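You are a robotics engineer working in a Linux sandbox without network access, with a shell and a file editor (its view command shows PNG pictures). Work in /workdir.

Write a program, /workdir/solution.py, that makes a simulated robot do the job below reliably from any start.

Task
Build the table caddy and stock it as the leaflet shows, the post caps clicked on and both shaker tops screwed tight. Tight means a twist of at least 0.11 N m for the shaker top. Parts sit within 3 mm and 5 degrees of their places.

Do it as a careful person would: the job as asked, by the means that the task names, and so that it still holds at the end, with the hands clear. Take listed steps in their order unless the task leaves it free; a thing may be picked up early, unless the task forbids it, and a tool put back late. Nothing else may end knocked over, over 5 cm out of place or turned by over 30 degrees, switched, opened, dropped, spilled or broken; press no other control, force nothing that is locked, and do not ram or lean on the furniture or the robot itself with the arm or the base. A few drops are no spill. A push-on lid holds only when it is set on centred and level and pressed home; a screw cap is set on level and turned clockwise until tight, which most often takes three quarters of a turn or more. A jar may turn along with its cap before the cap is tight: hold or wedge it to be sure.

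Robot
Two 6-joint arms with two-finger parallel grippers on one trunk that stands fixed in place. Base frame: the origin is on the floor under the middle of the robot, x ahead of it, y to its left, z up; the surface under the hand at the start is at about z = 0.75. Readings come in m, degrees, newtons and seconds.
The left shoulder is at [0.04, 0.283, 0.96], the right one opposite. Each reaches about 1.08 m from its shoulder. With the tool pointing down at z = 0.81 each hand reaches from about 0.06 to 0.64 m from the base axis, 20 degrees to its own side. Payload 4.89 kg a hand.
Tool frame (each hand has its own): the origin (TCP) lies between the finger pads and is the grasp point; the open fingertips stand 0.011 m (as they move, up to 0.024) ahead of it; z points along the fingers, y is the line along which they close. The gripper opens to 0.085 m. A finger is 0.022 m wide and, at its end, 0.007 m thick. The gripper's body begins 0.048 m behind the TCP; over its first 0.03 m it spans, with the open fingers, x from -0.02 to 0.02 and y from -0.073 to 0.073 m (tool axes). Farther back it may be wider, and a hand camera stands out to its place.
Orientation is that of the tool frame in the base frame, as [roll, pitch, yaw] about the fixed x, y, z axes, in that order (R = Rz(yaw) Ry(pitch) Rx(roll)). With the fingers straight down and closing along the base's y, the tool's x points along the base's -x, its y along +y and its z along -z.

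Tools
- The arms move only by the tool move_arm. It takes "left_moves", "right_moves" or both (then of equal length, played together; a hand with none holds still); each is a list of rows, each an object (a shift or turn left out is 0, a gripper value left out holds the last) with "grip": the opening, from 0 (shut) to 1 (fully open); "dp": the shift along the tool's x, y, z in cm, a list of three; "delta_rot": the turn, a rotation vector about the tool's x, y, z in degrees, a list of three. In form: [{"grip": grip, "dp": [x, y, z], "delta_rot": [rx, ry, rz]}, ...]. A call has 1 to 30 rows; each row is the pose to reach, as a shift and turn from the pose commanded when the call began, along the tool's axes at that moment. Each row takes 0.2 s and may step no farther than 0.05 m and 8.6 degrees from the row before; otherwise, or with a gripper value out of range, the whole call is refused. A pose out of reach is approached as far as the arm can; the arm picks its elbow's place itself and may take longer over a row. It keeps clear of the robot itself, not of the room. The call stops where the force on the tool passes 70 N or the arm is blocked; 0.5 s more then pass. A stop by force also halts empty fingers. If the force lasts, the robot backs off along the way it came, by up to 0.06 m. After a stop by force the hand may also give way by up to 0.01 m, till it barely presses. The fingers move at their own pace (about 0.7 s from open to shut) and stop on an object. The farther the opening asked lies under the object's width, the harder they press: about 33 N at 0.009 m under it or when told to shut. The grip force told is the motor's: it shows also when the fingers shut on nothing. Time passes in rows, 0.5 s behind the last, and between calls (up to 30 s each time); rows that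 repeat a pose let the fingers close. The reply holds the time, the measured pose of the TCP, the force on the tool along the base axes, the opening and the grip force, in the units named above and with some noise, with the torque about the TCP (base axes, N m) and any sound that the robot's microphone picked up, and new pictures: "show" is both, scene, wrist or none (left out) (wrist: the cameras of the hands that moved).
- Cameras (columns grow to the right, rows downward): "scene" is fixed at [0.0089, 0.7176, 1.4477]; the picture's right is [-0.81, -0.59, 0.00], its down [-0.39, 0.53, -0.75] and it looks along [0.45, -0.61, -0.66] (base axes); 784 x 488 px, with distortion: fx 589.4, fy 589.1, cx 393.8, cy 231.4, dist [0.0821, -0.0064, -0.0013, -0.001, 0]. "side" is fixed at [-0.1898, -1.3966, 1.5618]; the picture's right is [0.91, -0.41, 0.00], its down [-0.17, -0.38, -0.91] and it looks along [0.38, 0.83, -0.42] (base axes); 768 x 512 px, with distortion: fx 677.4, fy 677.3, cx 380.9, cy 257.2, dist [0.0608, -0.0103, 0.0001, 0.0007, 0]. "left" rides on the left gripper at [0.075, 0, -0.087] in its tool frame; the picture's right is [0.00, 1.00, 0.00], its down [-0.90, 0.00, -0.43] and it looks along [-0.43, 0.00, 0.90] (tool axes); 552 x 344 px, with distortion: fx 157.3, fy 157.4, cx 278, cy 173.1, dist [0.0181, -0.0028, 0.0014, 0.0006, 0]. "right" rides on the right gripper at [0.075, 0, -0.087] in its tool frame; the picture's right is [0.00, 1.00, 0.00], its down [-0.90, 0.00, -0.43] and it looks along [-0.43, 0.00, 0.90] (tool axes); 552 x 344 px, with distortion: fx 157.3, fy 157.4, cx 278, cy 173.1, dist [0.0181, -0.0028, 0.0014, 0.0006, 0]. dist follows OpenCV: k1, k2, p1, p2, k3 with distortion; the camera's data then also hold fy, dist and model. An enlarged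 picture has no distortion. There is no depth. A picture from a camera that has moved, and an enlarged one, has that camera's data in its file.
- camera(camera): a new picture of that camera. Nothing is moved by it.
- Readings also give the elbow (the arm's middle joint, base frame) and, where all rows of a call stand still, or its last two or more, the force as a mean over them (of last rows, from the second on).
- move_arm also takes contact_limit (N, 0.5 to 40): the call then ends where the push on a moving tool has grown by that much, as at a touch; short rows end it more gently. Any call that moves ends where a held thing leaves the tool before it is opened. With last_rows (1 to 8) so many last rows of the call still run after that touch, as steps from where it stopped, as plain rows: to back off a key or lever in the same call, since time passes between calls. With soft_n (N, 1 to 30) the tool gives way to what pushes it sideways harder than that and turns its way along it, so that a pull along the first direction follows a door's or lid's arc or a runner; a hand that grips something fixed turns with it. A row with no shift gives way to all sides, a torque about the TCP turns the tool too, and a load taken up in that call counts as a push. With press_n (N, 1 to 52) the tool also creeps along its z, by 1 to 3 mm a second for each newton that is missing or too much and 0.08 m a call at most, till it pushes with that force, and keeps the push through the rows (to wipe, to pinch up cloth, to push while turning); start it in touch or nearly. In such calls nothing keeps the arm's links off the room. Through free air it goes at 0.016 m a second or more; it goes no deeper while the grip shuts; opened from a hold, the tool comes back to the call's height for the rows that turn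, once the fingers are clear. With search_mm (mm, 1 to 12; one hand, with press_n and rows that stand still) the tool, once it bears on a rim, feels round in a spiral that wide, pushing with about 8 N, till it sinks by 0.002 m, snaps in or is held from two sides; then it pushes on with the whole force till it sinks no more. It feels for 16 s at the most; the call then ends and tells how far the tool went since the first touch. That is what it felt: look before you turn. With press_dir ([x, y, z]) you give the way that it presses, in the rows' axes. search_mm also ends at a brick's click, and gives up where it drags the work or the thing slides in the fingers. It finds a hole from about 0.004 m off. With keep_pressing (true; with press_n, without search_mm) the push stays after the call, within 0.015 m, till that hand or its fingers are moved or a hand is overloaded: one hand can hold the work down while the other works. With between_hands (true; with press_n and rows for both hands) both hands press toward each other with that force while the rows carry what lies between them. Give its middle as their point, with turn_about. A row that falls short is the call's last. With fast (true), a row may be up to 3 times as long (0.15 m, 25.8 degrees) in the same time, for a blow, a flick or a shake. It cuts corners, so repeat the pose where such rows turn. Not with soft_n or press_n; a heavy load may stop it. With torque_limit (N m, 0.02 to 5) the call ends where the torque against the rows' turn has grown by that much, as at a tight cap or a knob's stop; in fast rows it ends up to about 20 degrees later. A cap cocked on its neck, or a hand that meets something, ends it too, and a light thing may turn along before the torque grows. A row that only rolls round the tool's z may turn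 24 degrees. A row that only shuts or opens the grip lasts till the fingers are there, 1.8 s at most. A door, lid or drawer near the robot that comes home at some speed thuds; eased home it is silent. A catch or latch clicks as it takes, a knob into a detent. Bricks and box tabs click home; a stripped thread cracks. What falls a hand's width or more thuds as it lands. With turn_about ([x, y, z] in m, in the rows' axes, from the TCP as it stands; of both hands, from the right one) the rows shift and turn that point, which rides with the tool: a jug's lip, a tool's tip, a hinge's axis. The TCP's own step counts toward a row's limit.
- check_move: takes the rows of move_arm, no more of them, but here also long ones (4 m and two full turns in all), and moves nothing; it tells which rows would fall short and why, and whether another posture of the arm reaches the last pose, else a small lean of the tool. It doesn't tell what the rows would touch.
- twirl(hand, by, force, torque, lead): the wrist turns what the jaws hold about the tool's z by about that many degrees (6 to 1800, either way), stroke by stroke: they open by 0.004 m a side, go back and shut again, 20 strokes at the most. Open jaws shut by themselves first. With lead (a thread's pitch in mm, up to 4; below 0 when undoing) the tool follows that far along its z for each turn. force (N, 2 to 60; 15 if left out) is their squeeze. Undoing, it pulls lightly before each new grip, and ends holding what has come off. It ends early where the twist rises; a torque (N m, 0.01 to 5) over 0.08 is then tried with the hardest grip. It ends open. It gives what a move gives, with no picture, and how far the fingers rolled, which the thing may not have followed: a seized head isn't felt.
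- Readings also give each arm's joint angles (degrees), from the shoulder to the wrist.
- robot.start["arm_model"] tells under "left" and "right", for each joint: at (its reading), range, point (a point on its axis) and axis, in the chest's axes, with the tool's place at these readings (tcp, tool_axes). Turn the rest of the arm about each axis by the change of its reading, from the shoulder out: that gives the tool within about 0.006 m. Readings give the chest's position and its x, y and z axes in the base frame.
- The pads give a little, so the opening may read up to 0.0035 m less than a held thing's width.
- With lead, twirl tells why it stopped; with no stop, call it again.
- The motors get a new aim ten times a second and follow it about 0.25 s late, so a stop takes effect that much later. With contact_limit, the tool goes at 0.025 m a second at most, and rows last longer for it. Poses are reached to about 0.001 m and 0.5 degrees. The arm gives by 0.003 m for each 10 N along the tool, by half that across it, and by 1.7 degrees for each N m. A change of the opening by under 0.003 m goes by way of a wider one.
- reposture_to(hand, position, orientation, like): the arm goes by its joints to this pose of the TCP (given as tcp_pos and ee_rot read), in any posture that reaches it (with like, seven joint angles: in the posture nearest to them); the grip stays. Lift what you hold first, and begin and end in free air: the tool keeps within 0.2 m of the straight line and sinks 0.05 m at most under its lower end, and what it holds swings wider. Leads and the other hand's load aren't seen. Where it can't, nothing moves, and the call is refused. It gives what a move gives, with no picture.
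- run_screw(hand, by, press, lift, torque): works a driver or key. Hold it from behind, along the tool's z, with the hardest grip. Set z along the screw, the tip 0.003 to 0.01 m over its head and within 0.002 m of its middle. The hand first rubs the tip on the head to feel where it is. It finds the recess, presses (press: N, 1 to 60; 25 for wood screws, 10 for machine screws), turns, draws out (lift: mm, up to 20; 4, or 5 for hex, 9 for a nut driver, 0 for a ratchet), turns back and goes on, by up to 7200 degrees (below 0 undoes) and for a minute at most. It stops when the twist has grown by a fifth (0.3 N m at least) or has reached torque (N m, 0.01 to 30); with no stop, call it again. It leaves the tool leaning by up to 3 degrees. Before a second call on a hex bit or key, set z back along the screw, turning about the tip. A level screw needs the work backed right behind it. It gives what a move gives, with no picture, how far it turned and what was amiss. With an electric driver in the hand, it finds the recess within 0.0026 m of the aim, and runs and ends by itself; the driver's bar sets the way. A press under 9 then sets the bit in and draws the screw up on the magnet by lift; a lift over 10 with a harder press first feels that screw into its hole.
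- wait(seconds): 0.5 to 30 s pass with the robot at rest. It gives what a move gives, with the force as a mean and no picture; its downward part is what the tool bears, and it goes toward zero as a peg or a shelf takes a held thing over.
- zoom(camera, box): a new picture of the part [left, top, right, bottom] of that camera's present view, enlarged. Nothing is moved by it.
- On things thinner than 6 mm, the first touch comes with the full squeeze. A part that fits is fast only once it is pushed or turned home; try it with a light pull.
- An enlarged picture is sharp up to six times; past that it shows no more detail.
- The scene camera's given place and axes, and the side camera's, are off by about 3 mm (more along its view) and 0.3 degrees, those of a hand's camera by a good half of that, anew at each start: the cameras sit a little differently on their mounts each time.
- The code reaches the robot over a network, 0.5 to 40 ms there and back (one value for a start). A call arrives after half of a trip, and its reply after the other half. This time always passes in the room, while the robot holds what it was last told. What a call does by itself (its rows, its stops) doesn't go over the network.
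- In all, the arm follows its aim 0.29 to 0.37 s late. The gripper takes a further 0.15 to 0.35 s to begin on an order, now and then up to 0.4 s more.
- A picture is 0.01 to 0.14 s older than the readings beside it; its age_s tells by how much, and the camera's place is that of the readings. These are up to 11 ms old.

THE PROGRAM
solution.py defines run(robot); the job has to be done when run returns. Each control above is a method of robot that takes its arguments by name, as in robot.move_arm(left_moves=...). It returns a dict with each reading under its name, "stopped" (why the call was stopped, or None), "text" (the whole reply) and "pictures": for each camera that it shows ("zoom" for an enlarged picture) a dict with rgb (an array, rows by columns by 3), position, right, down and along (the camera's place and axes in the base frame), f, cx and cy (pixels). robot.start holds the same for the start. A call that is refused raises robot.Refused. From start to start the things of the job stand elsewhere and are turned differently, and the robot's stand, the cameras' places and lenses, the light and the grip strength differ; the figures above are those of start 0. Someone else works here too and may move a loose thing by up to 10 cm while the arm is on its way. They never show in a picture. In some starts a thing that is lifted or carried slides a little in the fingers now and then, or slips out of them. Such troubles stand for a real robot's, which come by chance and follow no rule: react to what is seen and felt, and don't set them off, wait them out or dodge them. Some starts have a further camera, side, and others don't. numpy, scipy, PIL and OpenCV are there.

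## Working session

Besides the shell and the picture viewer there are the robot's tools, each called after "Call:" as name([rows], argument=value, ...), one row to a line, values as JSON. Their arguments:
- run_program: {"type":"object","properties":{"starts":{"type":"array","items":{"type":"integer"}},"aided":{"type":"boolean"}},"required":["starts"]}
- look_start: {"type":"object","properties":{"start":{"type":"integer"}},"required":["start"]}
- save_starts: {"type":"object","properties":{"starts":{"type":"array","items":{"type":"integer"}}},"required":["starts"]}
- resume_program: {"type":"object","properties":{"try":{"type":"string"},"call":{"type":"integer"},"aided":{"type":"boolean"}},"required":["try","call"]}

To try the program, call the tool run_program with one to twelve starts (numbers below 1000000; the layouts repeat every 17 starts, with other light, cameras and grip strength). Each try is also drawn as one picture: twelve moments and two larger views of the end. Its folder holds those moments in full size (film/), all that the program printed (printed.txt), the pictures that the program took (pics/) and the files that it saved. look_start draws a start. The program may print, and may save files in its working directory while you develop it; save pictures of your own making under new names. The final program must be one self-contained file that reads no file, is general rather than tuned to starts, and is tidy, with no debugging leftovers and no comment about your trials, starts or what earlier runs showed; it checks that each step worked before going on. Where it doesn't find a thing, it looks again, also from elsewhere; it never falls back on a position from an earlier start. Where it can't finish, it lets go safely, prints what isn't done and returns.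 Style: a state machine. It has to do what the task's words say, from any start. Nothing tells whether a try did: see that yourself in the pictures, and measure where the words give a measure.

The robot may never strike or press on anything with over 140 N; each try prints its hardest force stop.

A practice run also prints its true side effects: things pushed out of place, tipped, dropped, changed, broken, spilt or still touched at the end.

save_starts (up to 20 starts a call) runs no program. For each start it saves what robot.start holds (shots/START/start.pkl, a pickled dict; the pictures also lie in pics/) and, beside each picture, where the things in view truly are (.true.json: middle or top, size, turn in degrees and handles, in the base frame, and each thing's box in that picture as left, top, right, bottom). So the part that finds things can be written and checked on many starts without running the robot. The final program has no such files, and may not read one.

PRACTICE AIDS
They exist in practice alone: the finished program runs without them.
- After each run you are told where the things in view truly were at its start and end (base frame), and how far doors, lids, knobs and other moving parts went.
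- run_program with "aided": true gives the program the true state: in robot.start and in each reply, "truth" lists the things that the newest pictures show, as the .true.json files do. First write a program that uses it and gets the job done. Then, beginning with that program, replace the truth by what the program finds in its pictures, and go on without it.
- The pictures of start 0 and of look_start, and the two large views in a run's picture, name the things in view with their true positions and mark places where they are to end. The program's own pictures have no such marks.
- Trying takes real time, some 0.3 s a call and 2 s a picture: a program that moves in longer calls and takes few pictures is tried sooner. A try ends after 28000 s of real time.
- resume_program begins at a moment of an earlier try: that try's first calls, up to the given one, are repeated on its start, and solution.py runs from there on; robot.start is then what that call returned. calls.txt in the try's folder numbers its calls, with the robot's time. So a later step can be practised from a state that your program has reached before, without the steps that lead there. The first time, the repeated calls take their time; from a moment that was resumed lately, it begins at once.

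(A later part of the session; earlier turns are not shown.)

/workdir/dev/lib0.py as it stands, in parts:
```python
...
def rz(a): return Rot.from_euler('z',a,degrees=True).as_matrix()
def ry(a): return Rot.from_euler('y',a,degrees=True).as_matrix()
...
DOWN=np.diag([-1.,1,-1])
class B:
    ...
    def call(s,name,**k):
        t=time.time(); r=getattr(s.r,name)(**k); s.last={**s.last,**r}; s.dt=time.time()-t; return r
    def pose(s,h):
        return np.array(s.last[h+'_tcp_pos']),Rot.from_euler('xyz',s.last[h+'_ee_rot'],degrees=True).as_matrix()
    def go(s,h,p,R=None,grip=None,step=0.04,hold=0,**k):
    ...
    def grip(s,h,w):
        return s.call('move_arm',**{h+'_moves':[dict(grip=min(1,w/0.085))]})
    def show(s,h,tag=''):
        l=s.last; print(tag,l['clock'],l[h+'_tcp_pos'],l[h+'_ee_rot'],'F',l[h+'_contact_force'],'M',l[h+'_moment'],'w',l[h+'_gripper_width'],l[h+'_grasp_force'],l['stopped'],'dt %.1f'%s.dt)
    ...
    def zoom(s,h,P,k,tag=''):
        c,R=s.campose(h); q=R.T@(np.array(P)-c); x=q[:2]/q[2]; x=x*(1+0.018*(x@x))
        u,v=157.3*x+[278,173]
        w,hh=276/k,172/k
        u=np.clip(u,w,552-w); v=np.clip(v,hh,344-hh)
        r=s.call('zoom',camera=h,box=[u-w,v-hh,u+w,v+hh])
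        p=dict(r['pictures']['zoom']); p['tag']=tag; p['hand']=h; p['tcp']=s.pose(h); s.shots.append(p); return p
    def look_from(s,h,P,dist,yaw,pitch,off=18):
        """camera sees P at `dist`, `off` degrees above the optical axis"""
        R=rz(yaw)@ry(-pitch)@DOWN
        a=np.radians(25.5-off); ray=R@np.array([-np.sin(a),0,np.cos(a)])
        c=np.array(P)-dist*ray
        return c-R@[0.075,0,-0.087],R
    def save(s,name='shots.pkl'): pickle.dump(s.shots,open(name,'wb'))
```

Call:
run_program(starts=[0], aided=true)

```text
start 0: the program ran to its end; ended at 25 s after 39 calls; force stops 0; side effects: none; picture: runs/006_start0/film.png
truly, at the start (base frame, m): caddy base middle [0.48, 0.125, 0.791], turned -90.0 degrees; handle board middle [0.438, 0.48, 0.833], turned -5.0 degrees; long board middle [0.435, 0.44, 0.785], turned -5.0 degrees; end board middle [0.36, 0.359, 0.785], turned -5.0 degrees; cross divider middle [0.357, 0.316, 0.785], turned -5.0 degrees; long board middle [0.431, 0.397, 0.785], turned -5.0 degrees; end board middle [0.496, 0.349, 0.785], turned -5.0 degrees; cross divider middle [0.492, 0.306, 0.785], turned -5.0 degrees; salt pot middle [0.353, 0.069, 0.789], turned 111.0 degrees; pepper pot middle [0.343, 0.198, 0.789], turned 100.0 degrees; chilli pot middle [0.312, -0.217, 0.797], turned -173.0 degrees; toothpick pot middle [0.319, -0.377, 0.79], turned 61.0 degrees; sugar sachet carton middle [0.428, -0.081, 0.792], turned -16.0 degrees; cream napkin wad middle [0.525, -0.095, 0.81], turned -90.0 degrees; post cap middle [0.582, -0.079, 0.757], turned 101.0 degrees; post cap middle [0.427, -0.363, 0.757], turned -73.0 degrees
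truly, at the end (base frame, m): caddy base middle [0.48, 0.125, 0.791], turned -90.0 degrees; handle board middle [0.438, 0.48, 0.833], turned -5.0 degrees; long board middle [0.435, 0.44, 0.785], turned -5.0 degrees; end board middle [0.36, 0.359, 0.785], turned -5.0 degrees; cross divider middle [0.357, 0.316, 0.785], turned -5.0 degrees; long board middle [0.431, 0.397, 0.785], turned -5.0 degrees; end board middle [0.496, 0.349, 0.785], turned -5.0 degrees; cross divider middle [0.492, 0.306, 0.785], turned -5.0 degrees; salt pot middle [0.353, 0.069, 0.789], turned 111.0 degrees; pepper pot middle [0.343, 0.198, 0.789], turned 100.0 degrees; chilli pot middle [0.312, -0.217, 0.797], turned -173.0 degrees; toothpick pot middle [0.319, -0.377, 0.79], turned 61.0 degrees; sugar sachet carton middle [0.428, -0.081, 0.792], turned -16.0 degrees; cream napkin wad middle [0.525, -0.095, 0.81], turned -90.0 degrees; post cap middle [0.582, -0.079, 0.757], turned 101.0 degrees; post cap middle [0.427, -0.363, 0.757], turned -73.0 degrees
['stopped', 'text', 'clock', 'left_tcp_pos', 'left_ee_rot', 'left_contact_force', 'left_moment', 'left_gripper_width', 'left_grasp_force', 'left_joint angles', 'left_elbow', 'right_tcp_pos', 'right_ee_rot', 'right_contact_force', 'right_moment', 'right_gripper_width', 'right_grasp_force', 'right_joint angles', 'right_elbow', 'chest position', 'chest axes', 'truth', 'pictures', 'arm_model']
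 2.3 [0.4513, -0.4501, 1.0499] [179.8, 0.1, -180.0] F [-0.1, -0.9, -0.8] M [0.02, 0.0, -0.03] w 0.0854 0.1 None dt 1.1
 3.3 [0.4516, -0.4502, 1.05] [180.0, 0.0, 180.0] F [1.0, -0.9, 1.2] M [0.01, -0.02, 0.01] w 0.0854 0.1 None dt 0.4
 4.8 [0.4516, -0.4502, 1.05] [180.0, 0.0, 180.0] F [-0.4, 1.0, 0.1] M [-0.01, 0.0, -0.01] w 0.0854 0.0 None dt 0.6
[0.51975793 0.125      0.97069011]
 6.5 [0.5196, 0.1263, 0.9693] [180.0, 0.0, 180.0] F [-0.8, -0.2, -0.3] M [0.0, 0.0, 0.0] w 0.0852 0.0 None dt 0.7
[18.4, 10.0, 0.0, 105.2, 115.2, 90.0, 18.3]
zoom dt 0.722623348236084
[0.48       0.16475793 0.97069011]
 10.1 [0.4793, 0.1628, 0.9727] [-179.8, 0.1, -90.2] F [-0.4, -0.6, 0.1] M [0.04, -0.02, 0.04] w 0.0852 0.0 None dt 1.5
[15.8, 2.6, 0.0, 113.1, 115.9, 90.1, 105.6]
zoom dt 0.43773484230041504
[0.48       0.08524207 0.97069011]
 15.8 [0.4811, 0.0856, 0.9703] [-179.9, -0.1, 90.1] F [0.4, 0.3, -0.3] M [-0.05, -0.01, -0.02] w 0.0852 0.1 None dt 2.7
[24.0, 9.0, 0.0, 106.2, 115.2, 90.0, -65.9]
zoom dt 0.6988873481750488
[0.42408632 0.125      0.96636119]
 19.4 [0.4237, 0.1245, 0.9664] [-179.6, 29.8, -179.9] F [0.9, 0.3, -0.1] M [0.01, 0.02, 0.02] w 0.0852 0.0 None dt 1.7
[29.8, -4.3, 0.0, 134.3, 156.6, 104.0, 26.6]
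zoom dt 0.5155928134918213
[0.45148237 0.09648237 0.97056328]
 21.7 [0.4521, 0.0971, 0.9703] [180.0, 25.3, -134.8] F [0.5, -0.4, 0.7] M [0.01, -0.01, -0.02] w 0.0852 0.1 None dt 1.2
[35.9, 7.3, 0.0, 113.4, 124.9, 114.9, 80.2]
zoom dt 0.6739938259124756
[0.45407636 0.15589459 0.97056328]
 25.3 [0.4542, 0.1558, 0.9707] [180.0, 24.9, 130.3] F [-0.6, -0.1, -0.5] M [0.0, 0.03, 0.01] w 0.0852 0.0 None dt 1.8
[8.8, -8.6, 0.0, 133.3, 144.1, 74.0, -38.2]
zoom dt 0.46123623847961426
```

```bash
cd /workdir; cat > dev/mont.py <<'EOF'
import sys,pickle,numpy as np,cv2
from PIL import Image
def mont(ims,cols,out,scale=1,gamma=1):
    h=max(i.shape[0] for i in ims); w=max(i.shape[1] for i in ims)
    o=np.zeros((h*-(-len(ims)//cols),w*cols,3),np.uint8)
    for k,i in enumerate(ims):
        o[k//cols*h:k//cols*h+i.shape[0],k%cols*w:k%cols*w+i.shape[1]]=i
    if gamma!=1: o=(255*(o/255.)**gamma).astype(np.uint8)
    if scale!=1: o=cv2.resize(o,None,fx=scale,fy=scale,interpolation=cv2.INTER_AREA if scale<1 else cv2.INTER_CUBIC)
    Image.fromarray(o).save(out)
if __name__=='__main__':
    S=pickle.load(open(sys.argv[1],'rb')); idx=eval(sys.argv[2])
    mont([S[i]['rgb'] for i in idx],int(sys.argv[3]),'/workdir/tmp/a.png',float(sys.argv[4]) if len(sys.argv)>4 else 1,float(sys.argv[5]) if len(sys.argv)>5 else 1)
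EOF
python3 dev/mont.py runs/006_start0/shots.pkl "[0,1,2,5,6,7,15,16,17]" 3 1 0.7
```

```text
(no output)
```

View /workdir/tmp/a.png

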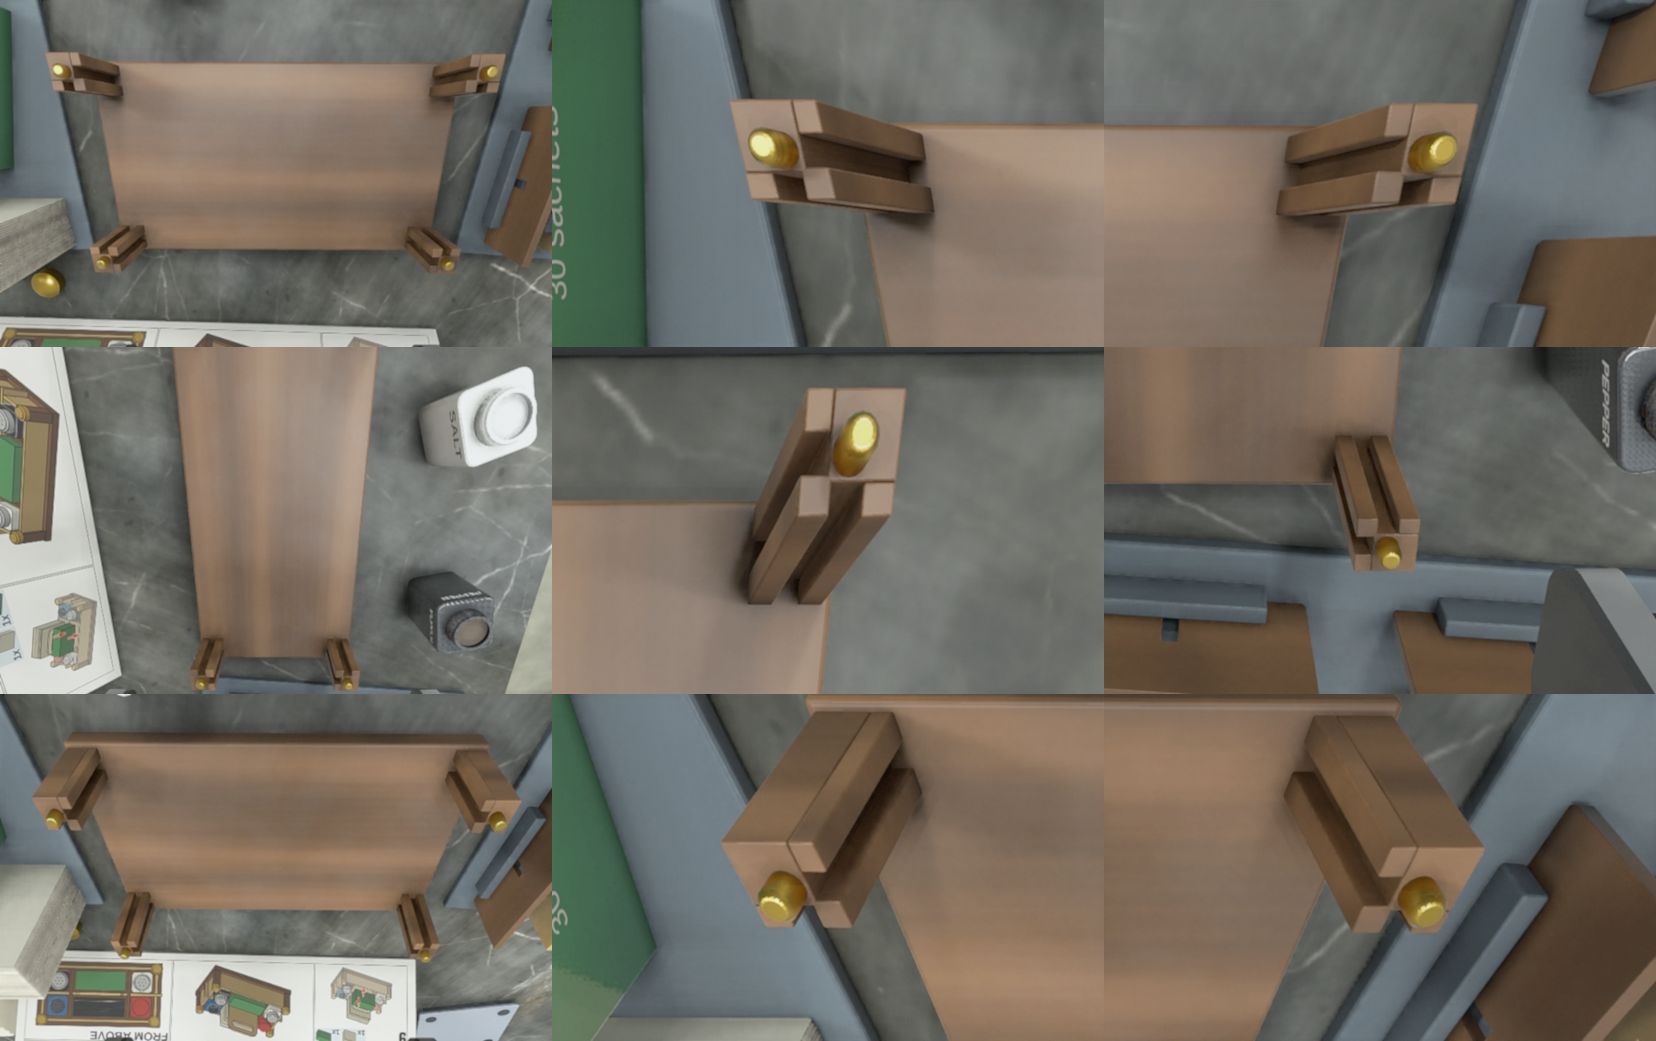

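```bash
cd /workdir; cat > solution.py <<'EOF'
import sys; sys.path.insert(0,'/workdir/dev')
from lib0 import *
def run(robot):
    b=B(robot)
    R=ry(10)@DOWN
    def at(h,y):
        b.go(h,np.array([0.50,y,1.2])-R@[0.075,0,-0.087],R,hold=2)
    def snap(h):
        r=b.call('zoom',camera=h,box=[138,22,414,194]); p=dict(r['pictures']['zoom']); p['hand']=h; p['tcp']=b.pose(h); p['truth']=r.get('truth'); p['tag']='survey'; b.shots.append(p)
    at('right',-0.40); snap('right')
    at('left',0.15); snap('left')
    at('left',0.42); snap('left')
    at('right',-0.12); snap('right')
    b.save()
EOF
```

```text
(no output)
```

Call:
run_program(starts=[0,2,3,5,6,11,12,13,14,16], aided=true)

```text
start 0: the program ran to its end; ended at 9 s after 8 calls; force stops 0; side effects: none; picture: runs/007_start0/film.png
truly, at the start (base frame, m): caddy base middle [0.48, 0.125, 0.791], turned -90.0 degrees; handle board middle [0.438, 0.48, 0.833], turned -5.0 degrees; long board middle [0.435, 0.44, 0.785], turned -5.0 degrees; end board middle [0.36, 0.359, 0.785], turned -5.0 degrees; cross divider middle [0.357, 0.316, 0.785], turned -5.0 degrees; long board middle [0.431, 0.397, 0.785], turned -5.0 degrees; end board middle [0.496, 0.349, 0.785], turned -5.0 degrees; cross divider middle [0.492, 0.306, 0.785], turned -5.0 degrees; salt pot middle [0.353, 0.069, 0.789], turned 111.0 degrees; pepper pot middle [0.343, 0.198, 0.789], turned 100.0 degrees; chilli pot middle [0.312, -0.217, 0.797], turned -173.0 degrees; toothpick pot middle [0.319, -0.377, 0.79], turned 61.0 degrees; sugar sachet carton middle [0.428, -0.081, 0.792], turned -16.0 degrees; cream napkin wad middle [0.525, -0.095, 0.81], turned -90.0 degrees; post cap middle [0.582, -0.079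, 0.757], turned 101.0 degrees; post cap middle [0.427, -0.363, 0.757], turned -73.0 degrees
truly, at the end (base frame, m): caddy base middle [0.48, 0.125, 0.791], turned -90.0 degrees; handle board middle [0.438, 0.48, 0.833], turned -5.0 degrees; long board middle [0.435, 0.44, 0.785], turned -5.0 degrees; end board middle [0.36, 0.359, 0.785], turned -5.0 degrees; cross divider middle [0.357, 0.316, 0.785], turned -5.0 degrees; long board middle [0.431, 0.397, 0.785], turned -5.0 degrees; end board middle [0.496, 0.349, 0.785], turned -5.0 degrees; cross divider middle [0.492, 0.306, 0.785], turned -5.0 degrees; salt pot middle [0.353, 0.069, 0.789], turned 111.0 degrees; pepper pot middle [0.343, 0.198, 0.789], turned 100.0 degrees; chilli pot middle [0.312, -0.217, 0.797], turned -173.0 degrees; toothpick pot middle [0.319, -0.377, 0.79], turned 61.0 degrees; sugar sachet carton middle [0.428, -0.081, 0.792], turned -16.0 degrees; cream napkin wad middle [0.525, -0.095, 0.81], turned -90.0 degrees; post cap middle [0.582, -0.079, 0.757], turned 101.0 degrees; post cap middle [0.427, -0.363, 0.757], turned -73.0 degrees

start 2: the program ran to its end; ended at 9 s after 8 calls; force stops 0; side effects: none; picture: runs/007_start2/film.png
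truly, at the start (base frame, m): caddy base middle [0.592, 0.181, 0.791], turned -94.0 degrees; handle board middle [0.532, 0.548, 0.833], turned -1.0 degrees; long board middle [0.531, 0.508, 0.785], turned -1.0 degrees; end board middle [0.462, 0.423, 0.785], turned -1.0 degrees; cross divider middle [0.462, 0.38, 0.785], turned -1.0 degrees; long board middle [0.531, 0.465, 0.785], turned -1.0 degrees; end board middle [0.598, 0.421, 0.785], turned -1.0 degrees; cross divider middle [0.597, 0.378, 0.785], turned -1.0 degrees; salt pot middle [0.407, -0.29, 0.789], turned 46.0 degrees; pepper pot middle [0.41, 0.061, 0.793], turned 28.0 degrees; chilli pot middle [0.427, -0.049, 0.797], turned -176.0 degrees; toothpick pot middle [0.687, -0.082, 0.79], turned -94.0 degrees; sugar sachet carton middle [0.598, -0.212, 0.792], turned -167.0 degrees; cream napkin wad middle [0.619, -0.041, 0.81], turned -92.0 degrees; post cap middle [0.465, 0.292, 0.757], turned -55.0 degrees; post cap middle [0.462, 0.135, 0.757], turned -152.0 degrees
truly, at the end (base frame, m): caddy base middle [0.592, 0.181, 0.791], turned -94.0 degrees; handle board middle [0.532, 0.548, 0.833], turned -1.0 degrees; long board middle [0.531, 0.508, 0.785], turned -1.0 degrees; end board middle [0.462, 0.423, 0.785], turned -1.0 degrees; cross divider middle [0.462, 0.38, 0.785], turned -1.0 degrees; long board middle [0.531, 0.465, 0.785], turned -1.0 degrees; end board middle [0.598, 0.421, 0.785], turned -1.0 degrees; cross divider middle [0.597, 0.378, 0.785], turned -1.0 degrees; salt pot middle [0.407, -0.29, 0.789], turned 46.0 degrees; pepper pot middle [0.41, 0.061, 0.793], turned 28.0 degrees; chilli pot middle [0.427, -0.049, 0.797], turned -176.0 degrees; toothpick pot middle [0.687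, -0.082, 0.79], turned -94.0 degrees; sugar sachet carton middle [0.598, -0.212, 0.792], turned -167.0 degrees; cream napkin wad middle [0.619, -0.041, 0.81], turned -92.0 degrees; post cap middle [0.465, 0.292, 0.757], turned -55.0 degrees; post cap middle [0.462, 0.135, 0.757], turned -152.0 degrees

start 3: the program ran to its end; ended at 9 s after 8 calls; force stops 0; side effects: none; picture: runs/007_start3/film.png
truly, at the start (base frame, m): caddy base middle [0.489, 0.096, 0.791], turned -90.0 degrees; handle board middle [0.48, 0.447, 0.833], turned -2.0 degrees; long board middle [0.478, 0.407, 0.785], turned -2.0 degrees; end board middle [0.408, 0.323, 0.785], turned -2.0 degrees; cross divider middle [0.407, 0.28, 0.785], turned -2.0 degrees; long board middle [0.477, 0.364, 0.785], turned -2.0 degrees; end board middle [0.544, 0.319, 0.785], turned -2.0 degrees; cross divider middle [0.543, 0.276, 0.785], turned -2.0 degrees; salt pot middle [0.347, 0.019, 0.789], turned -89.0 degrees; pepper pot middle [0.346, -0.234, 0.797], turned -8.0 degrees; chilli pot middle [0.439, -0.363, 0.793], turned 119.0 degrees; toothpick pot middle [0.559, -0.287, 0.798], turned 100.0 degrees; sugar sachet carton middle [0.459, -0.094, 0.792], turned 159.0 degrees; cream napkin wad middle [0.575, -0.145, 0.81], turned -90.0 degrees; post cap middle [0.318, -0.164, 0.757], turned -158.0 degrees; post cap middle [0.381, 0.077, 0.757], turned -81.0 degrees
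truly, at the end (base frame, m): caddy base middle [0.489, 0.096, 0.791], turned -90.0 degrees; handle board middle [0.48, 0.447, 0.833], turned -2.0 degrees; long board middle [0.478, 0.407, 0.785], turned -2.0 degrees; end board middle [0.408, 0.323, 0.785], turned -2.0 degrees; cross divider middle [0.407, 0.28, 0.785], turned -2.0 degrees; long board middle [0.477, 0.364, 0.785], turned -2.0 degrees; end board middle [0.544, 0.319, 0.785], turned -2.0 degrees; cross divider middle [0.543, 0.276, 0.785], turned -2.0 degrees; salt pot middle [0.347, 0.019, 0.789], turned -89.0 degrees; pepper pot middle [0.346, -0.234, 0.797], turned -8.0 degrees; chilli pot middle [0.439, -0.363, 0.793], turned 119.0 degrees; toothpick pot middle [0.559, -0.287, 0.798], turned 100.0 degrees; sugar sachet carton middle [0.459, -0.094, 0.792], turned 159.0 degrees; cream napkin wad middle [0.575, -0.145, 0.81], turned -90.0 degrees; post cap middle [0.318, -0.164, 0.757], turned -158.0 degrees; post cap middle [0.381, 0.077, 0.757], turned -81.0 degrees

start 5: the program ran to its end; ended at 9 s after 8 calls; force stops 0; side effects: none; picture: runs/007_start5/film.png
truly, at the start (base frame, m): caddy base middle [0.533, 0.118, 0.791], turned 15.0 degrees; handle board middle [0.556, 0.443, 0.833], turned -6.0 degrees; long board middle [0.552, 0.403, 0.785], turned -6.0 degrees; end board middle [0.475, 0.325, 0.785], turned -6.0 degrees; cross divider middle [0.47, 0.282, 0.785], turned -6.0 degrees; long board middle [0.547, 0.36, 0.785], turned -6.0 degrees; end board middle [0.61, 0.31, 0.785], turned -6.0 degrees; cross divider middle [0.606, 0.267, 0.785], turned -6.0 degrees; salt pot middle [0.559, -0.397, 0.789], turned 49.0 degrees; pepper pot middle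 [0.401, -0.415, 0.789], turned 136.0 degrees; chilli pot middle [0.559, -0.255, 0.797], turned -23.0 degrees; toothpick pot middle [0.6, -0.321, 0.798], turned 74.0 degrees; sugar sachet carton middle [0.552, -0.099, 0.792], turned 113.0 degrees; cream napkin wad middle [0.625, -0.145, 0.81], turned -90.0 degrees; post cap middle [0.383, -0.148, 0.763], turned 71.0 degrees; post cap middle [0.48, -0.033, 0.757], turned 175.0 degrees
truly, at the end (base frame, m): caddy base middle [0.533, 0.118, 0.791], turned 15.0 degrees; handle board middle [0.556, 0.443, 0.833], turned -6.0 degrees; long board middle [0.552, 0.403, 0.785], turned -6.0 degrees; end board middle [0.475, 0.325, 0.785], turned -6.0 degrees; cross divider middle [0.47, 0.282, 0.785], turned -6.0 degrees; long board middle [0.547, 0.36, 0.785], turned -6.0 degrees; end board middle [0.61, 0.31, 0.785], turned -6.0 degrees; cross divider middle [0.606, 0.267, 0.785], turned -6.0 degrees; salt pot middle [0.559, -0.397, 0.789], turned 49.0 degrees; pepper pot middle [0.401, -0.415, 0.789], turned 136.0 degrees; chilli pot middle [0.559, -0.255, 0.797], turned -23.0 degrees; toothpick pot middle [0.6, -0.321, 0.798], turned 74.0 degrees; sugar sachet carton middle [0.552, -0.099, 0.792], turned 113.0 degrees; cream napkin wad middle [0.625, -0.145, 0.81], turned -90.0 degrees; post cap middle [0.383, -0.148, 0.763], turned 71.0 degrees; post cap middle [0.48, -0.033, 0.757], turned 175.0 degrees

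start 6: the program ran to its end; ended at 9 s after 8 calls; force stops 0; side effects: none; picture: runs/007_start6/film.png
truly, at the start (base frame, m): caddy base middle [0.486, 0.137, 0.791], turned -41.0 degrees; handle board middle [0.497, 0.481, 0.833], turned 1.0 degrees; long board middle [0.498, 0.441, 0.785], turned 1.0 degrees; end board middle [0.431, 0.354, 0.785], turned 1.0 degrees; cross divider middle [0.431, 0.311, 0.785], turned 1.0 degrees; long board middle [0.498, 0.398, 0.785], turned 1.0 degrees; end board middle [0.567, 0.356, 0.785], turned 1.0 degrees; cross divider middle [0.567, 0.313, 0.785], turned 1.0 degrees; salt pot middle [0.471, -0.376, 0.789], turned 157.0 degrees; pepper pot middle [0.502, -0.326, 0.792], turned -88.0 degrees; chilli pot middle [0.503, -0.23, 0.797], turned -90.0 degrees; toothpick pot middle [0.575, -0.23, 0.798], turned -90.0 degrees; sugar sachet carton middle [0.501, -0.125, 0.792], turned 113.0 degrees; cream napkin wad middle [0.575, -0.095, 0.81], turned -90.0 degrees; post cap middle [0.602, -0.329, 0.757], turned 90.0 degrees; post cap middle [0.401, -0.065, 0.765], turned 84.0 degrees
truly, at the end (base frame, m): caddy base middle [0.486, 0.137, 0.791], turned -41.0 degrees; handle board middle [0.497, 0.481, 0.833], turned 1.0 degrees; long board middle [0.498, 0.441, 0.785], turned 1.0 degrees; end board middle [0.431, 0.354, 0.785], turned 1.0 degrees; cross divider middle [0.431, 0.311, 0.785], turned 1.0 degrees; long board middle [0.498, 0.398, 0.785], turned 1.0 degrees; end board middle [0.567, 0.356, 0.785], turned 1.0 degrees; cross divider middle [0.567, 0.313, 0.785], turned 1.0 degrees; salt pot middle [0.471, -0.376, 0.789], turned 157.0 degrees; pepper pot middle [0.502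, -0.326, 0.792], turned -88.0 degrees; chilli pot middle [0.503, -0.23, 0.797], turned -90.0 degrees; toothpick pot middle [0.575, -0.23, 0.798], turned -90.0 degrees; sugar sachet carton middle [0.501, -0.125, 0.792], turned 113.0 degrees; cream napkin wad middle [0.575, -0.095, 0.81], turned -90.0 degrees; post cap middle [0.602, -0.329, 0.757], turned 90.0 degrees; post cap middle [0.401, -0.065, 0.765], turned 84.0 degrees

start 11: the program ran to its end; ended at 9 s after 8 calls; force stops 0; side effects: none; picture: runs/007_start11/film.png
truly, at the start (base frame, m): caddy base middle [0.55, 0.148, 0.791], turned -91.0 degrees; handle board middle [0.519, 0.52, 0.833], turned 7.0 degrees; long board middle [0.523, 0.48, 0.785], turned 7.0 degrees; end board middle [0.467, 0.386, 0.785], turned 7.0 degrees; cross divider middle [0.472, 0.344, 0.785], turned 7.0 degrees; long board middle [0.529, 0.438, 0.785], turned 7.0 degrees; end board middle [0.602, 0.403, 0.785], turned 7.0 degrees; cross divider middle [0.607, 0.361, 0.785], turned 7.0 degrees; salt pot middle [0.514, -0.014, 0.794], turned 1.0 degrees; pepper pot middle [0.413, -0.127, 0.797], turned -14.0 degrees; chilli pot middle [0.437, -0.058, 0.797], turned -152.0 degrees; toothpick pot middle [0.611, -0.274, 0.798], turned -173.0 degrees; sugar sachet carton middle [0.54, -0.141, 0.792], turned -84.0 degrees; cream napkin wad middle [0.625, -0.095, 0.81], turned -90.0 degrees; post cap middle [0.692, 0.092, 0.757], turned 69.0 degrees; post cap middle [0.709, -0.102, 0.757], turned 80.0 degrees
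truly, at the end (base frame, m): caddy base middle [0.55, 0.148, 0.791], turned -91.0 degrees; handle board middle [0.519, 0.52, 0.833], turned 7.0 degrees; long board middle [0.523, 0.48, 0.785], turned 7.0 degrees; end board middle [0.467, 0.386, 0.785], turned 7.0 degrees; cross divider middle [0.472, 0.344, 0.785], turned 7.0 degrees; long board middle [0.529, 0.438, 0.785], turned 7.0 degrees; end board middle [0.602, 0.403, 0.785], turned 7.0 degrees; cross divider middle [0.607, 0.361, 0.785], turned 7.0 degrees; salt pot middle [0.514, -0.014, 0.794], turned 1.0 degrees; pepper pot middle [0.413, -0.127, 0.797], turned -14.0 degrees; chilli pot middle [0.437, -0.058, 0.797], turned -152.0 degrees; toothpick pot middle [0.611, -0.274, 0.798], turned -173.0 degrees; sugar sachet carton middle [0.54, -0.141, 0.792], turned -84.0 degrees; cream napkin wad middle [0.625, -0.095, 0.81], turned -90.0 degrees; post cap middle [0.692, 0.092, 0.757], turned 69.0 degrees; post cap middle [0.709, -0.102, 0.757], turned 80.0 degrees

start 12: the program ran to its end; ended at 10 s after 8 calls; force stops 0; side effects: none; picture: runs/007_start12/film.png
truly, at the start (base frame, m): caddy base middle [0.531, 0.104, 0.791], turned 0.0 degrees; handle board middle [0.548, 0.4, 0.833], turned -9.0 degrees; long board middle [0.542, 0.361, 0.785], turned -9.0 degrees; end board middle [0.462, 0.286, 0.785], turned -9.0 degrees; cross divider middle [0.455, 0.244, 0.785], turned -9.0 degrees; long board middle [0.536, 0.318, 0.785], turned -9.0 degrees; end board middle [0.596, 0.265, 0.785], turned -9.0 degrees; cross divider middle [0.59, 0.223, 0.785], turned -9.0 degrees; salt pot middle [0.484, -0.01, 0.789], turned 93.0 degrees; pepper pot middle [0.471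, -0.179, 0.797], turned 150.0 degrees; chilli pot middle [0.44, -0.078, 0.789], turned 139.0 degrees; toothpick pot middle [0.547, -0.297, 0.798], turned -47.0 degrees; sugar sachet carton middle [0.545, -0.164, 0.792], turned 80.0 degrees; cream napkin wad middle [0.625, -0.195, 0.81], turned -90.0 degrees; post cap middle [0.384, -0.14, 0.763], turned -131.0 degrees; post cap middle [0.405, -0.246, 0.765], turned -77.0 degrees
truly, at the end (base frame, m): caddy base middle [0.531, 0.104, 0.791], turned 0.0 degrees; handle board middle [0.548, 0.4, 0.833], turned -9.0 degrees; long board middle [0.542, 0.361, 0.785], turned -9.0 degrees; end board middle [0.462, 0.286, 0.785], turned -9.0 degrees; cross divider middle [0.455, 0.244, 0.785], turned -9.0 degrees; long board middle [0.536, 0.318, 0.785], turned -9.0 degrees; end board middle [0.596, 0.265, 0.785], turned -9.0 degrees; cross divider middle [0.59, 0.223, 0.785], turned -9.0 degrees; salt pot middle [0.484, -0.01, 0.789], turned 93.0 degrees; pepper pot middle [0.471, -0.179, 0.797], turned 150.0 degrees; chilli pot middle [0.44, -0.078, 0.789], turned 139.0 degrees; toothpick pot middle [0.547, -0.297, 0.798], turned -47.0 degrees; sugar sachet carton middle [0.545, -0.164, 0.792], turned 80.0 degrees; cream napkin wad middle [0.625, -0.195, 0.81], turned -90.0 degrees; post cap middle [0.384, -0.14, 0.763], turned -131.0 degrees; post cap middle [0.405, -0.246, 0.765], turned -77.0 degrees

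start 13: the program ran to its end; ended at 10 s after 8 calls; force stops 0; side effects: none; picture: runs/007_start13/film.png
truly, at the start (base frame, m): caddy base middle [0.633, 0.112, 0.791], turned -100.0 degrees; handle board middle [0.568, 0.479, 0.833], turned 6.0 degrees; long board middle [0.572, 0.439, 0.785], turned 6.0 degrees; end board middle [0.513, 0.346, 0.785], turned 6.0 degrees; cross divider middle [0.518, 0.303, 0.785], turned 6.0 degrees; long board middle [0.577, 0.396, 0.785], turned 6.0 degrees; end board middle [0.649, 0.36, 0.785], turned 6.0 degrees; cross divider middle [0.653, 0.317, 0.785], turned 6.0 degrees; salt pot middle [0.463, 0.108, 0.789], turned -17.0 degrees; pepper pot middle [0.539, -0.202, 0.797], turned -147.0 degrees; chilli pot middle [0.697, -0.363, 0.793], turned 25.0 degrees; toothpick pot middle [0.518, -0.412, 0.79], turned -34.0 degrees; sugar sachet carton middle [0.603, -0.145, 0.792], turned -90.0 degrees; cream napkin wad middle [0.675, -0.145, 0.81], turned -90.0 degrees; post cap middle [0.433, 0.179, 0.757], turned 41.0 degrees; post cap middle [0.499, -0.265, 0.765], turned -107.0 degrees
truly, at the end (base frame, m): caddy base middle [0.633, 0.112, 0.791], turned -100.0 degrees; handle board middle [0.568, 0.479, 0.833], turned 6.0 degrees; long board middle [0.572, 0.439, 0.785], turned 6.0 degrees; end board middle [0.513, 0.346, 0.785], turned 6.0 degrees; cross divider middle [0.518, 0.303, 0.785], turned 6.0 degrees; long board middle [0.577, 0.396, 0.785], turned 6.0 degrees; end board middle [0.649, 0.36, 0.785], turned 6.0 degrees; cross divider middle [0.653, 0.317, 0.785], turned 6.0 degrees; salt pot middle [0.463, 0.108, 0.789], turned -17.0 degrees; pepper pot middle [0.539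, -0.202, 0.797], turned -147.0 degrees; chilli pot middle [0.697, -0.363, 0.793], turned 25.0 degrees; toothpick pot middle [0.518, -0.412, 0.79], turned -34.0 degrees; sugar sachet carton middle [0.603, -0.145, 0.792], turned -90.0 degrees; cream napkin wad middle [0.675, -0.145, 0.81], turned -90.0 degrees; post cap middle [0.433, 0.179, 0.757], turned 41.0 degrees; post cap middle [0.499, -0.265, 0.765], turned -107.0 degrees

start 14: the program ran to its end; ended at 10 s after 8 calls; force stops 0; side effects: none; picture: runs/007_start14/film.png
truly, at the start (base frame, m): caddy base middle [0.627, 0.131, 0.791], turned -97.0 degrees; handle board middle [0.556, 0.514, 0.833], turned 14.0 degrees; long board middle [0.566, 0.475, 0.785], turned 14.0 degrees; end board middle [0.521, 0.375, 0.785], turned 14.0 degrees; cross divider middle [0.531, 0.333, 0.785], turned 14.0 degrees; long board middle [0.576, 0.433, 0.785], turned 14.0 degrees; end board middle [0.653, 0.408, 0.785], turned 14.0 degrees; cross divider middle [0.663, 0.366, 0.785], turned 14.0 degrees; salt pot middle [0.434, 0.015, 0.789], turned 100.0 degrees; pepper pot middle [0.448, -0.136, 0.797], turned -90.0 degrees; chilli pot middle [0.549, -0.24, 0.797], turned -10.0 degrees; toothpick pot middle [0.512, -0.044, 0.798], turned -84.0 degrees; sugar sachet carton middle [0.641, -0.365, 0.77], turned 9.0 degrees; cream napkin wad middle [0.675, -0.095, 0.81], turned -90.0 degrees; post cap middle [0.587, -0.168, 0.765], turned -40.0 degrees; post cap middle [0.505, 0.097, 0.757], turned -122.0 degrees
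truly, at the end (base frame, m): caddy base middle [0.627, 0.131, 0.791], turned -97.0 degrees; handle board middle [0.556, 0.514, 0.833], turned 14.0 degrees; long board middle [0.566, 0.475, 0.785], turned 14.0 degrees; end board middle [0.521, 0.375, 0.785], turned 14.0 degrees; cross divider middle [0.531, 0.333, 0.785], turned 14.0 degrees; long board middle [0.576, 0.433, 0.785], turned 14.0 degrees; end board middle [0.653, 0.408, 0.785], turned 14.0 degrees; cross divider middle [0.663, 0.366, 0.785], turned 14.0 degrees; salt pot middle [0.434, 0.015, 0.789], turned 100.0 degrees; pepper pot middle [0.448, -0.136, 0.797], turned -90.0 degrees; chilli pot middle [0.549, -0.24, 0.797], turned -10.0 degrees; toothpick pot middle [0.512, -0.044, 0.798], turned -84.0 degrees; sugar sachet carton middle [0.641, -0.365, 0.77], turned 9.0 degrees; cream napkin wad middle [0.675, -0.095, 0.81], turned -90.0 degrees; post cap middle [0.587, -0.168, 0.765], turned -40.0 degrees; post cap middle [0.505, 0.097, 0.757], turned -122.0 degrees

start 16: the program ran to its end; ended at 10 s after 8 calls; force stops 0; side effects: none; picture: runs/007_start16/film.png
truly, at the start (base frame, m): caddy base middle [0.467, 0.135, 0.791], turned 92.0 degrees; handle board middle [0.455, 0.489, 0.833], turned -8.0 degrees; long board middle [0.449, 0.449, 0.785], turned -8.0 degrees; end board middle [0.37, 0.373, 0.785], turned -8.0 degrees; cross divider middle [0.364, 0.33, 0.785], turned -8.0 degrees; long board middle [0.443, 0.406, 0.785], turned -8.0 degrees; end board middle [0.505, 0.354, 0.785], turned -8.0 degrees; cross divider middle [0.499, 0.312, 0.785], turned -8.0 degrees; salt pot middle [0.399, -0.16, 0.797], turned -21.0 degrees; pepper pot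 middle [0.342, 0.037, 0.789], turned 94.0 degrees; chilli pot middle [0.513, -0.196, 0.797], turned 81.0 degrees; toothpick pot middle [0.566, -0.302, 0.794], turned -106.0 degrees; sugar sachet carton middle [0.313, 0.166, 0.784], turned 111.0 degrees; cream napkin wad middle [0.516, -0.099, 0.81], turned -92.0 degrees; post cap middle [0.574, 0.008, 0.757], turned 67.0 degrees; post cap middle [0.279, 0.015, 0.757], turned -161.0 degrees
truly, at the end (base frame, m): caddy base middle [0.467, 0.135, 0.791], turned 92.0 degrees; handle board middle [0.455, 0.489, 0.833], turned -8.0 degrees; long board middle [0.449, 0.449, 0.785], turned -8.0 degrees; end board middle [0.37, 0.373, 0.785], turned -8.0 degrees; cross divider middle [0.364, 0.33, 0.785], turned -8.0 degrees; long board middle [0.443, 0.406, 0.785], turned -8.0 degrees; end board middle [0.505, 0.354, 0.785], turned -8.0 degrees; cross divider middle [0.499, 0.312, 0.785], turned -8.0 degrees; salt pot middle [0.399, -0.16, 0.797], turned -21.0 degrees; pepper pot middle [0.342, 0.037, 0.789], turned 94.0 degrees; chilli pot middle [0.513, -0.196, 0.797], turned 81.0 degrees; toothpick pot middle [0.566, -0.302, 0.794], turned -106.0 degrees; sugar sachet carton middle [0.313, 0.166, 0.784], turned 111.0 degrees; cream napkin wad middle [0.516, -0.099, 0.81], turned -92.0 degrees; post cap middle [0.574, 0.008, 0.757], turned 67.0 degrees; post cap middle [0.279, 0.015, 0.757], turned -161.0 degrees
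```

```bash
cd /workdir; ls -ld --time-style=full-iso runs/*/shots.pkl
```

```text
-rw-r--r-- 1 agent agent 17255052 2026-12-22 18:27:58.281908004 +0000 runs/006_start0/shots.pkl
-rw-r--r-- 1 agent agent  2309569 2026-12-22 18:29:16.222146508 +0000 runs/007_start0/shots.pkl
-rw-r--r-- 1 agent agent  2309569 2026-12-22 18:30:03.683276119 +0000 runs/007_start11/shots.pkl
-rw-r--r-- 1 agent agent  2309569 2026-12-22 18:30:03.617923783 +0000 runs/007_start12/shots.pkl
-rw-r--r-- 1 agent agent  2309569 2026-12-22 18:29:14.601910794 +0000 runs/007_start13/shots.pkl
-rw-r--r-- 1 agent agent  2309569 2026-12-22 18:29:17.858272991 +0000 runs/007_start14/shots.pkl
-rw-r--r-- 1 agent agent  2309569 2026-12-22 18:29:49.973174057 +0000 runs/007_start16/shots.pkl
-rw-r--r-- 1 agent agent  2309569 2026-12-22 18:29:17.762496546 +0000 runs/007_start2/shots.pkl
-rw-r--r-- 1 agent agent  2309569 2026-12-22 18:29:38.877911681 +0000 runs/007_start3/shots.pkl
-rw-r--r-- 1 agent agent  2309569 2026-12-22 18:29:48.493912032 +0000 runs/007_start5/shots.pkl
-rw-r--r-- 1 agent agent  2309569 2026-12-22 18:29:39.252204436 +0000 runs/007_start6/shots.pkl
```

```bash
cd /workdir; python3 -c "
import sys;sys.path.insert(0,'dev')
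from mont import *
ims=[]
for i in (0,2,5,6,11,12,13,14,16):
    S=pickle.load(open(f'runs/007_start{i}/shots.pkl','rb'))
    k=0 if i in (6,13,14,16) else 3
    im=S[k]['rgb'].copy(); cv2.putText(im,str(i),(5,25),0,0.8,(255,255,0),2); ims.append(im)
mont(ims,3,'tmp/a.png')"
```

```text
(no output)
```

View /workdir/tmp/a.png

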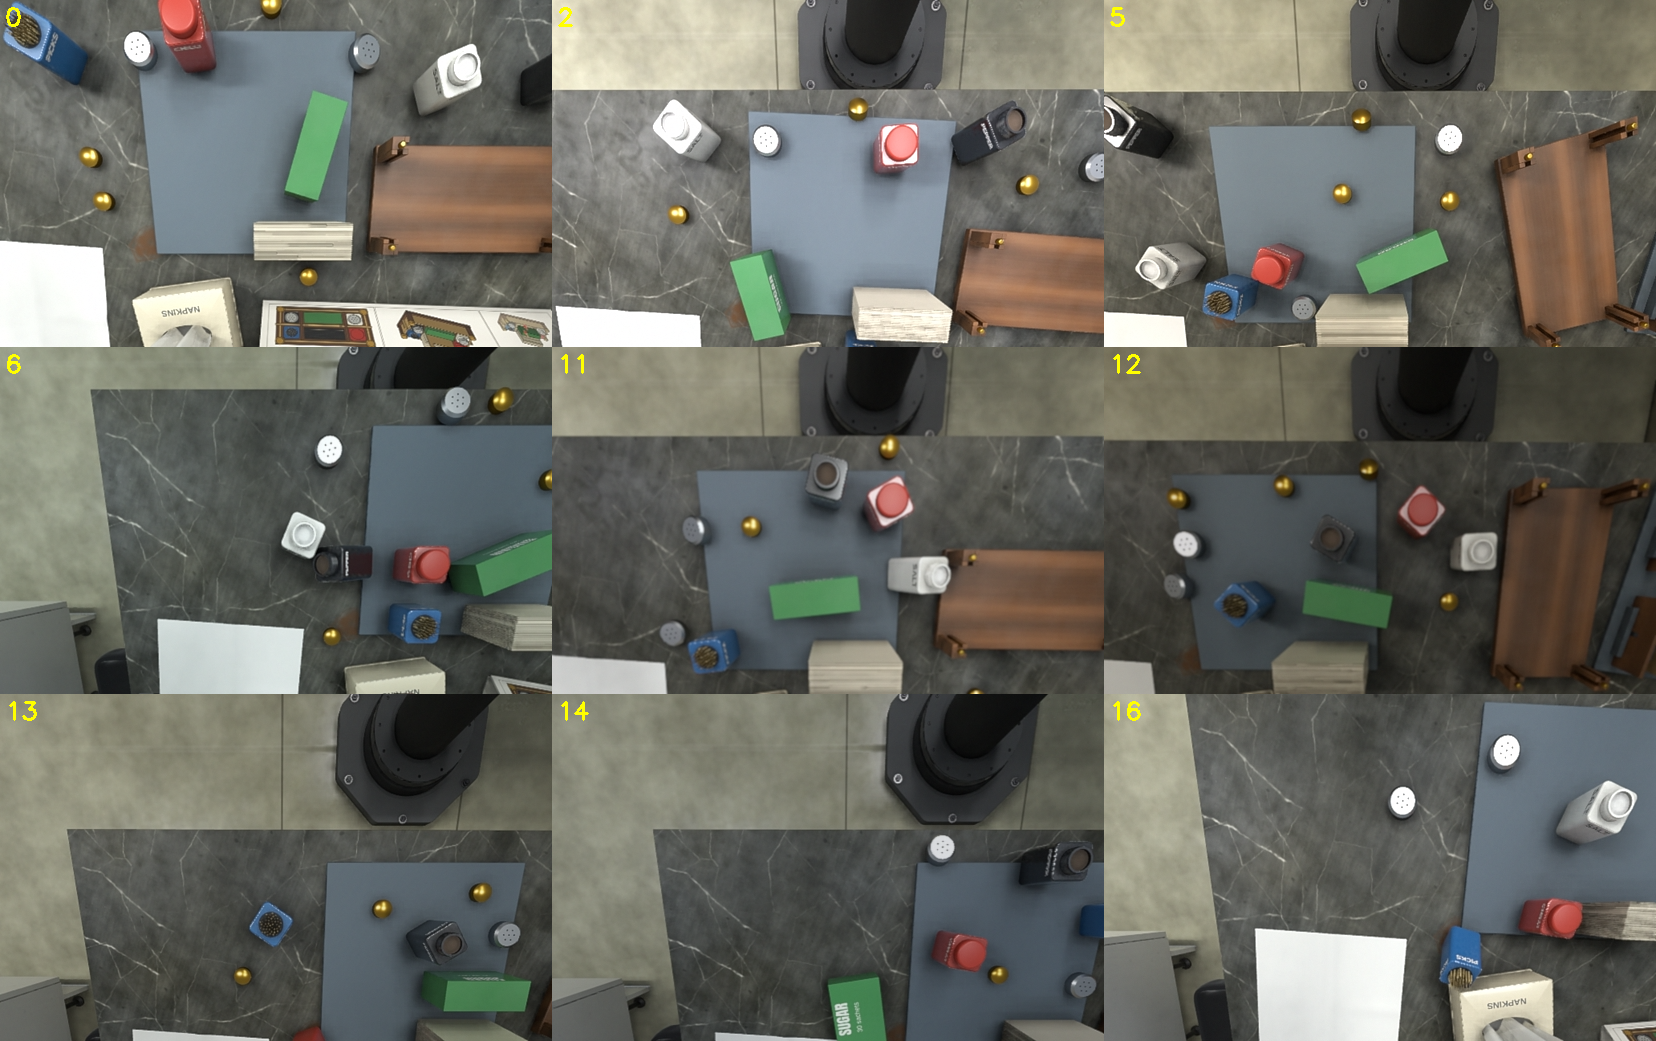

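```bash
cd /workdir; cat > solution.py <<'EOF'
import sys; sys.path.insert(0,'/workdir/dev')
from lib0 import *
def run(robot):
    b=B(robot)
    def views(h,items,poses,dist):
        for C,k,tag in items:
            for yaw,pitch in poses:
                p,R=b.look_from(h,C,dist,yaw,pitch)
                p0,_=b.pose(h)
                b.go(h,p,R,hold=2)
                b.zoom(h,C,k,tag)
    b.go('right',[0.45,-0.4,1.05],DOWN)
    views('left',[([0.353,0.069,0.80],3.5,'salt')],[(0,0),(90,35),(0,40),(-40,40)],0.24)
    views('left',[([0.343,0.198,0.80],3.5,'pepper')],[(0,0),(0,40),(-70,35)],0.24)
    views('left',[([0.438,0.48,0.83],1.6,'handle')],[(-95,50),(-60,45)],0.27)
    views('left',[([0.43,0.40,0.80],1.8,'rack')],[(0,0),(0,35),(85,0)],0.30)
    views('left',[([0.425,0.31,0.79],2.2,'cross')],[(85,45),(60,35)],0.27)
    b.go('left',[0.45,0.35,1.1],DOWN)
    views('right',[([0.319,-0.377,0.80],3.5,'picks')],[(0,0),(0,45),(70,45)],0.24)
    views('right',[([0.312,-0.217,0.80],3.5,'chilli')],[(0,0),(0,45),(45,40)],0.24)
    views('right',[([0.427,-0.363,0.757],6,'cap')],[(0,0),(90,55),(45,55)],0.2)
    views('right',[([0.325,-0.285,0.765],6,'top')],[(0,0),(0,50),(60,45)],0.22)
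    views('right',[([0.47,-0.09,0.80],2.2,'sugarwad')],[(0,0),(90,35),(30,35)],0.28)
    # gripper of the left hand seen by the right camera
    G=np.array([0.5,0.0,1.05])
    p,R=b.look_from('right',G+[0,0,0.05],0.32,90,82)
    b.go('right',p,R,hold=2)
    for yaw in (90,0):
        b.go('left',G,rz(yaw)@DOWN,hold=2)
        for w in (0.085,0.041,0.024,0.005):
            b.grip('left',w); b.show('left')
            s=b.zoom('right',G+[0,0,0.05],1.6 if w==0.085 else 2.2,'gripper'); s['other']=b.pose('left'); s['w']=b.last['left_gripper_width']
    for w in (0.085,0.041,0.024,0.005):
        b.grip('left',w)
        r=b.call('camera',camera='left'); p=dict(r['pictures']['left']); p['tag']='own'; p['hand']='left'; p['tcp']=b.pose('left'); p['w']=b.last['left_gripper_width']; b.shots.append(p)
    print([(i,s['tag']) for i,s in enumerate(b.shots)])
    b.save()
EOF
```

```text
(no output)
```

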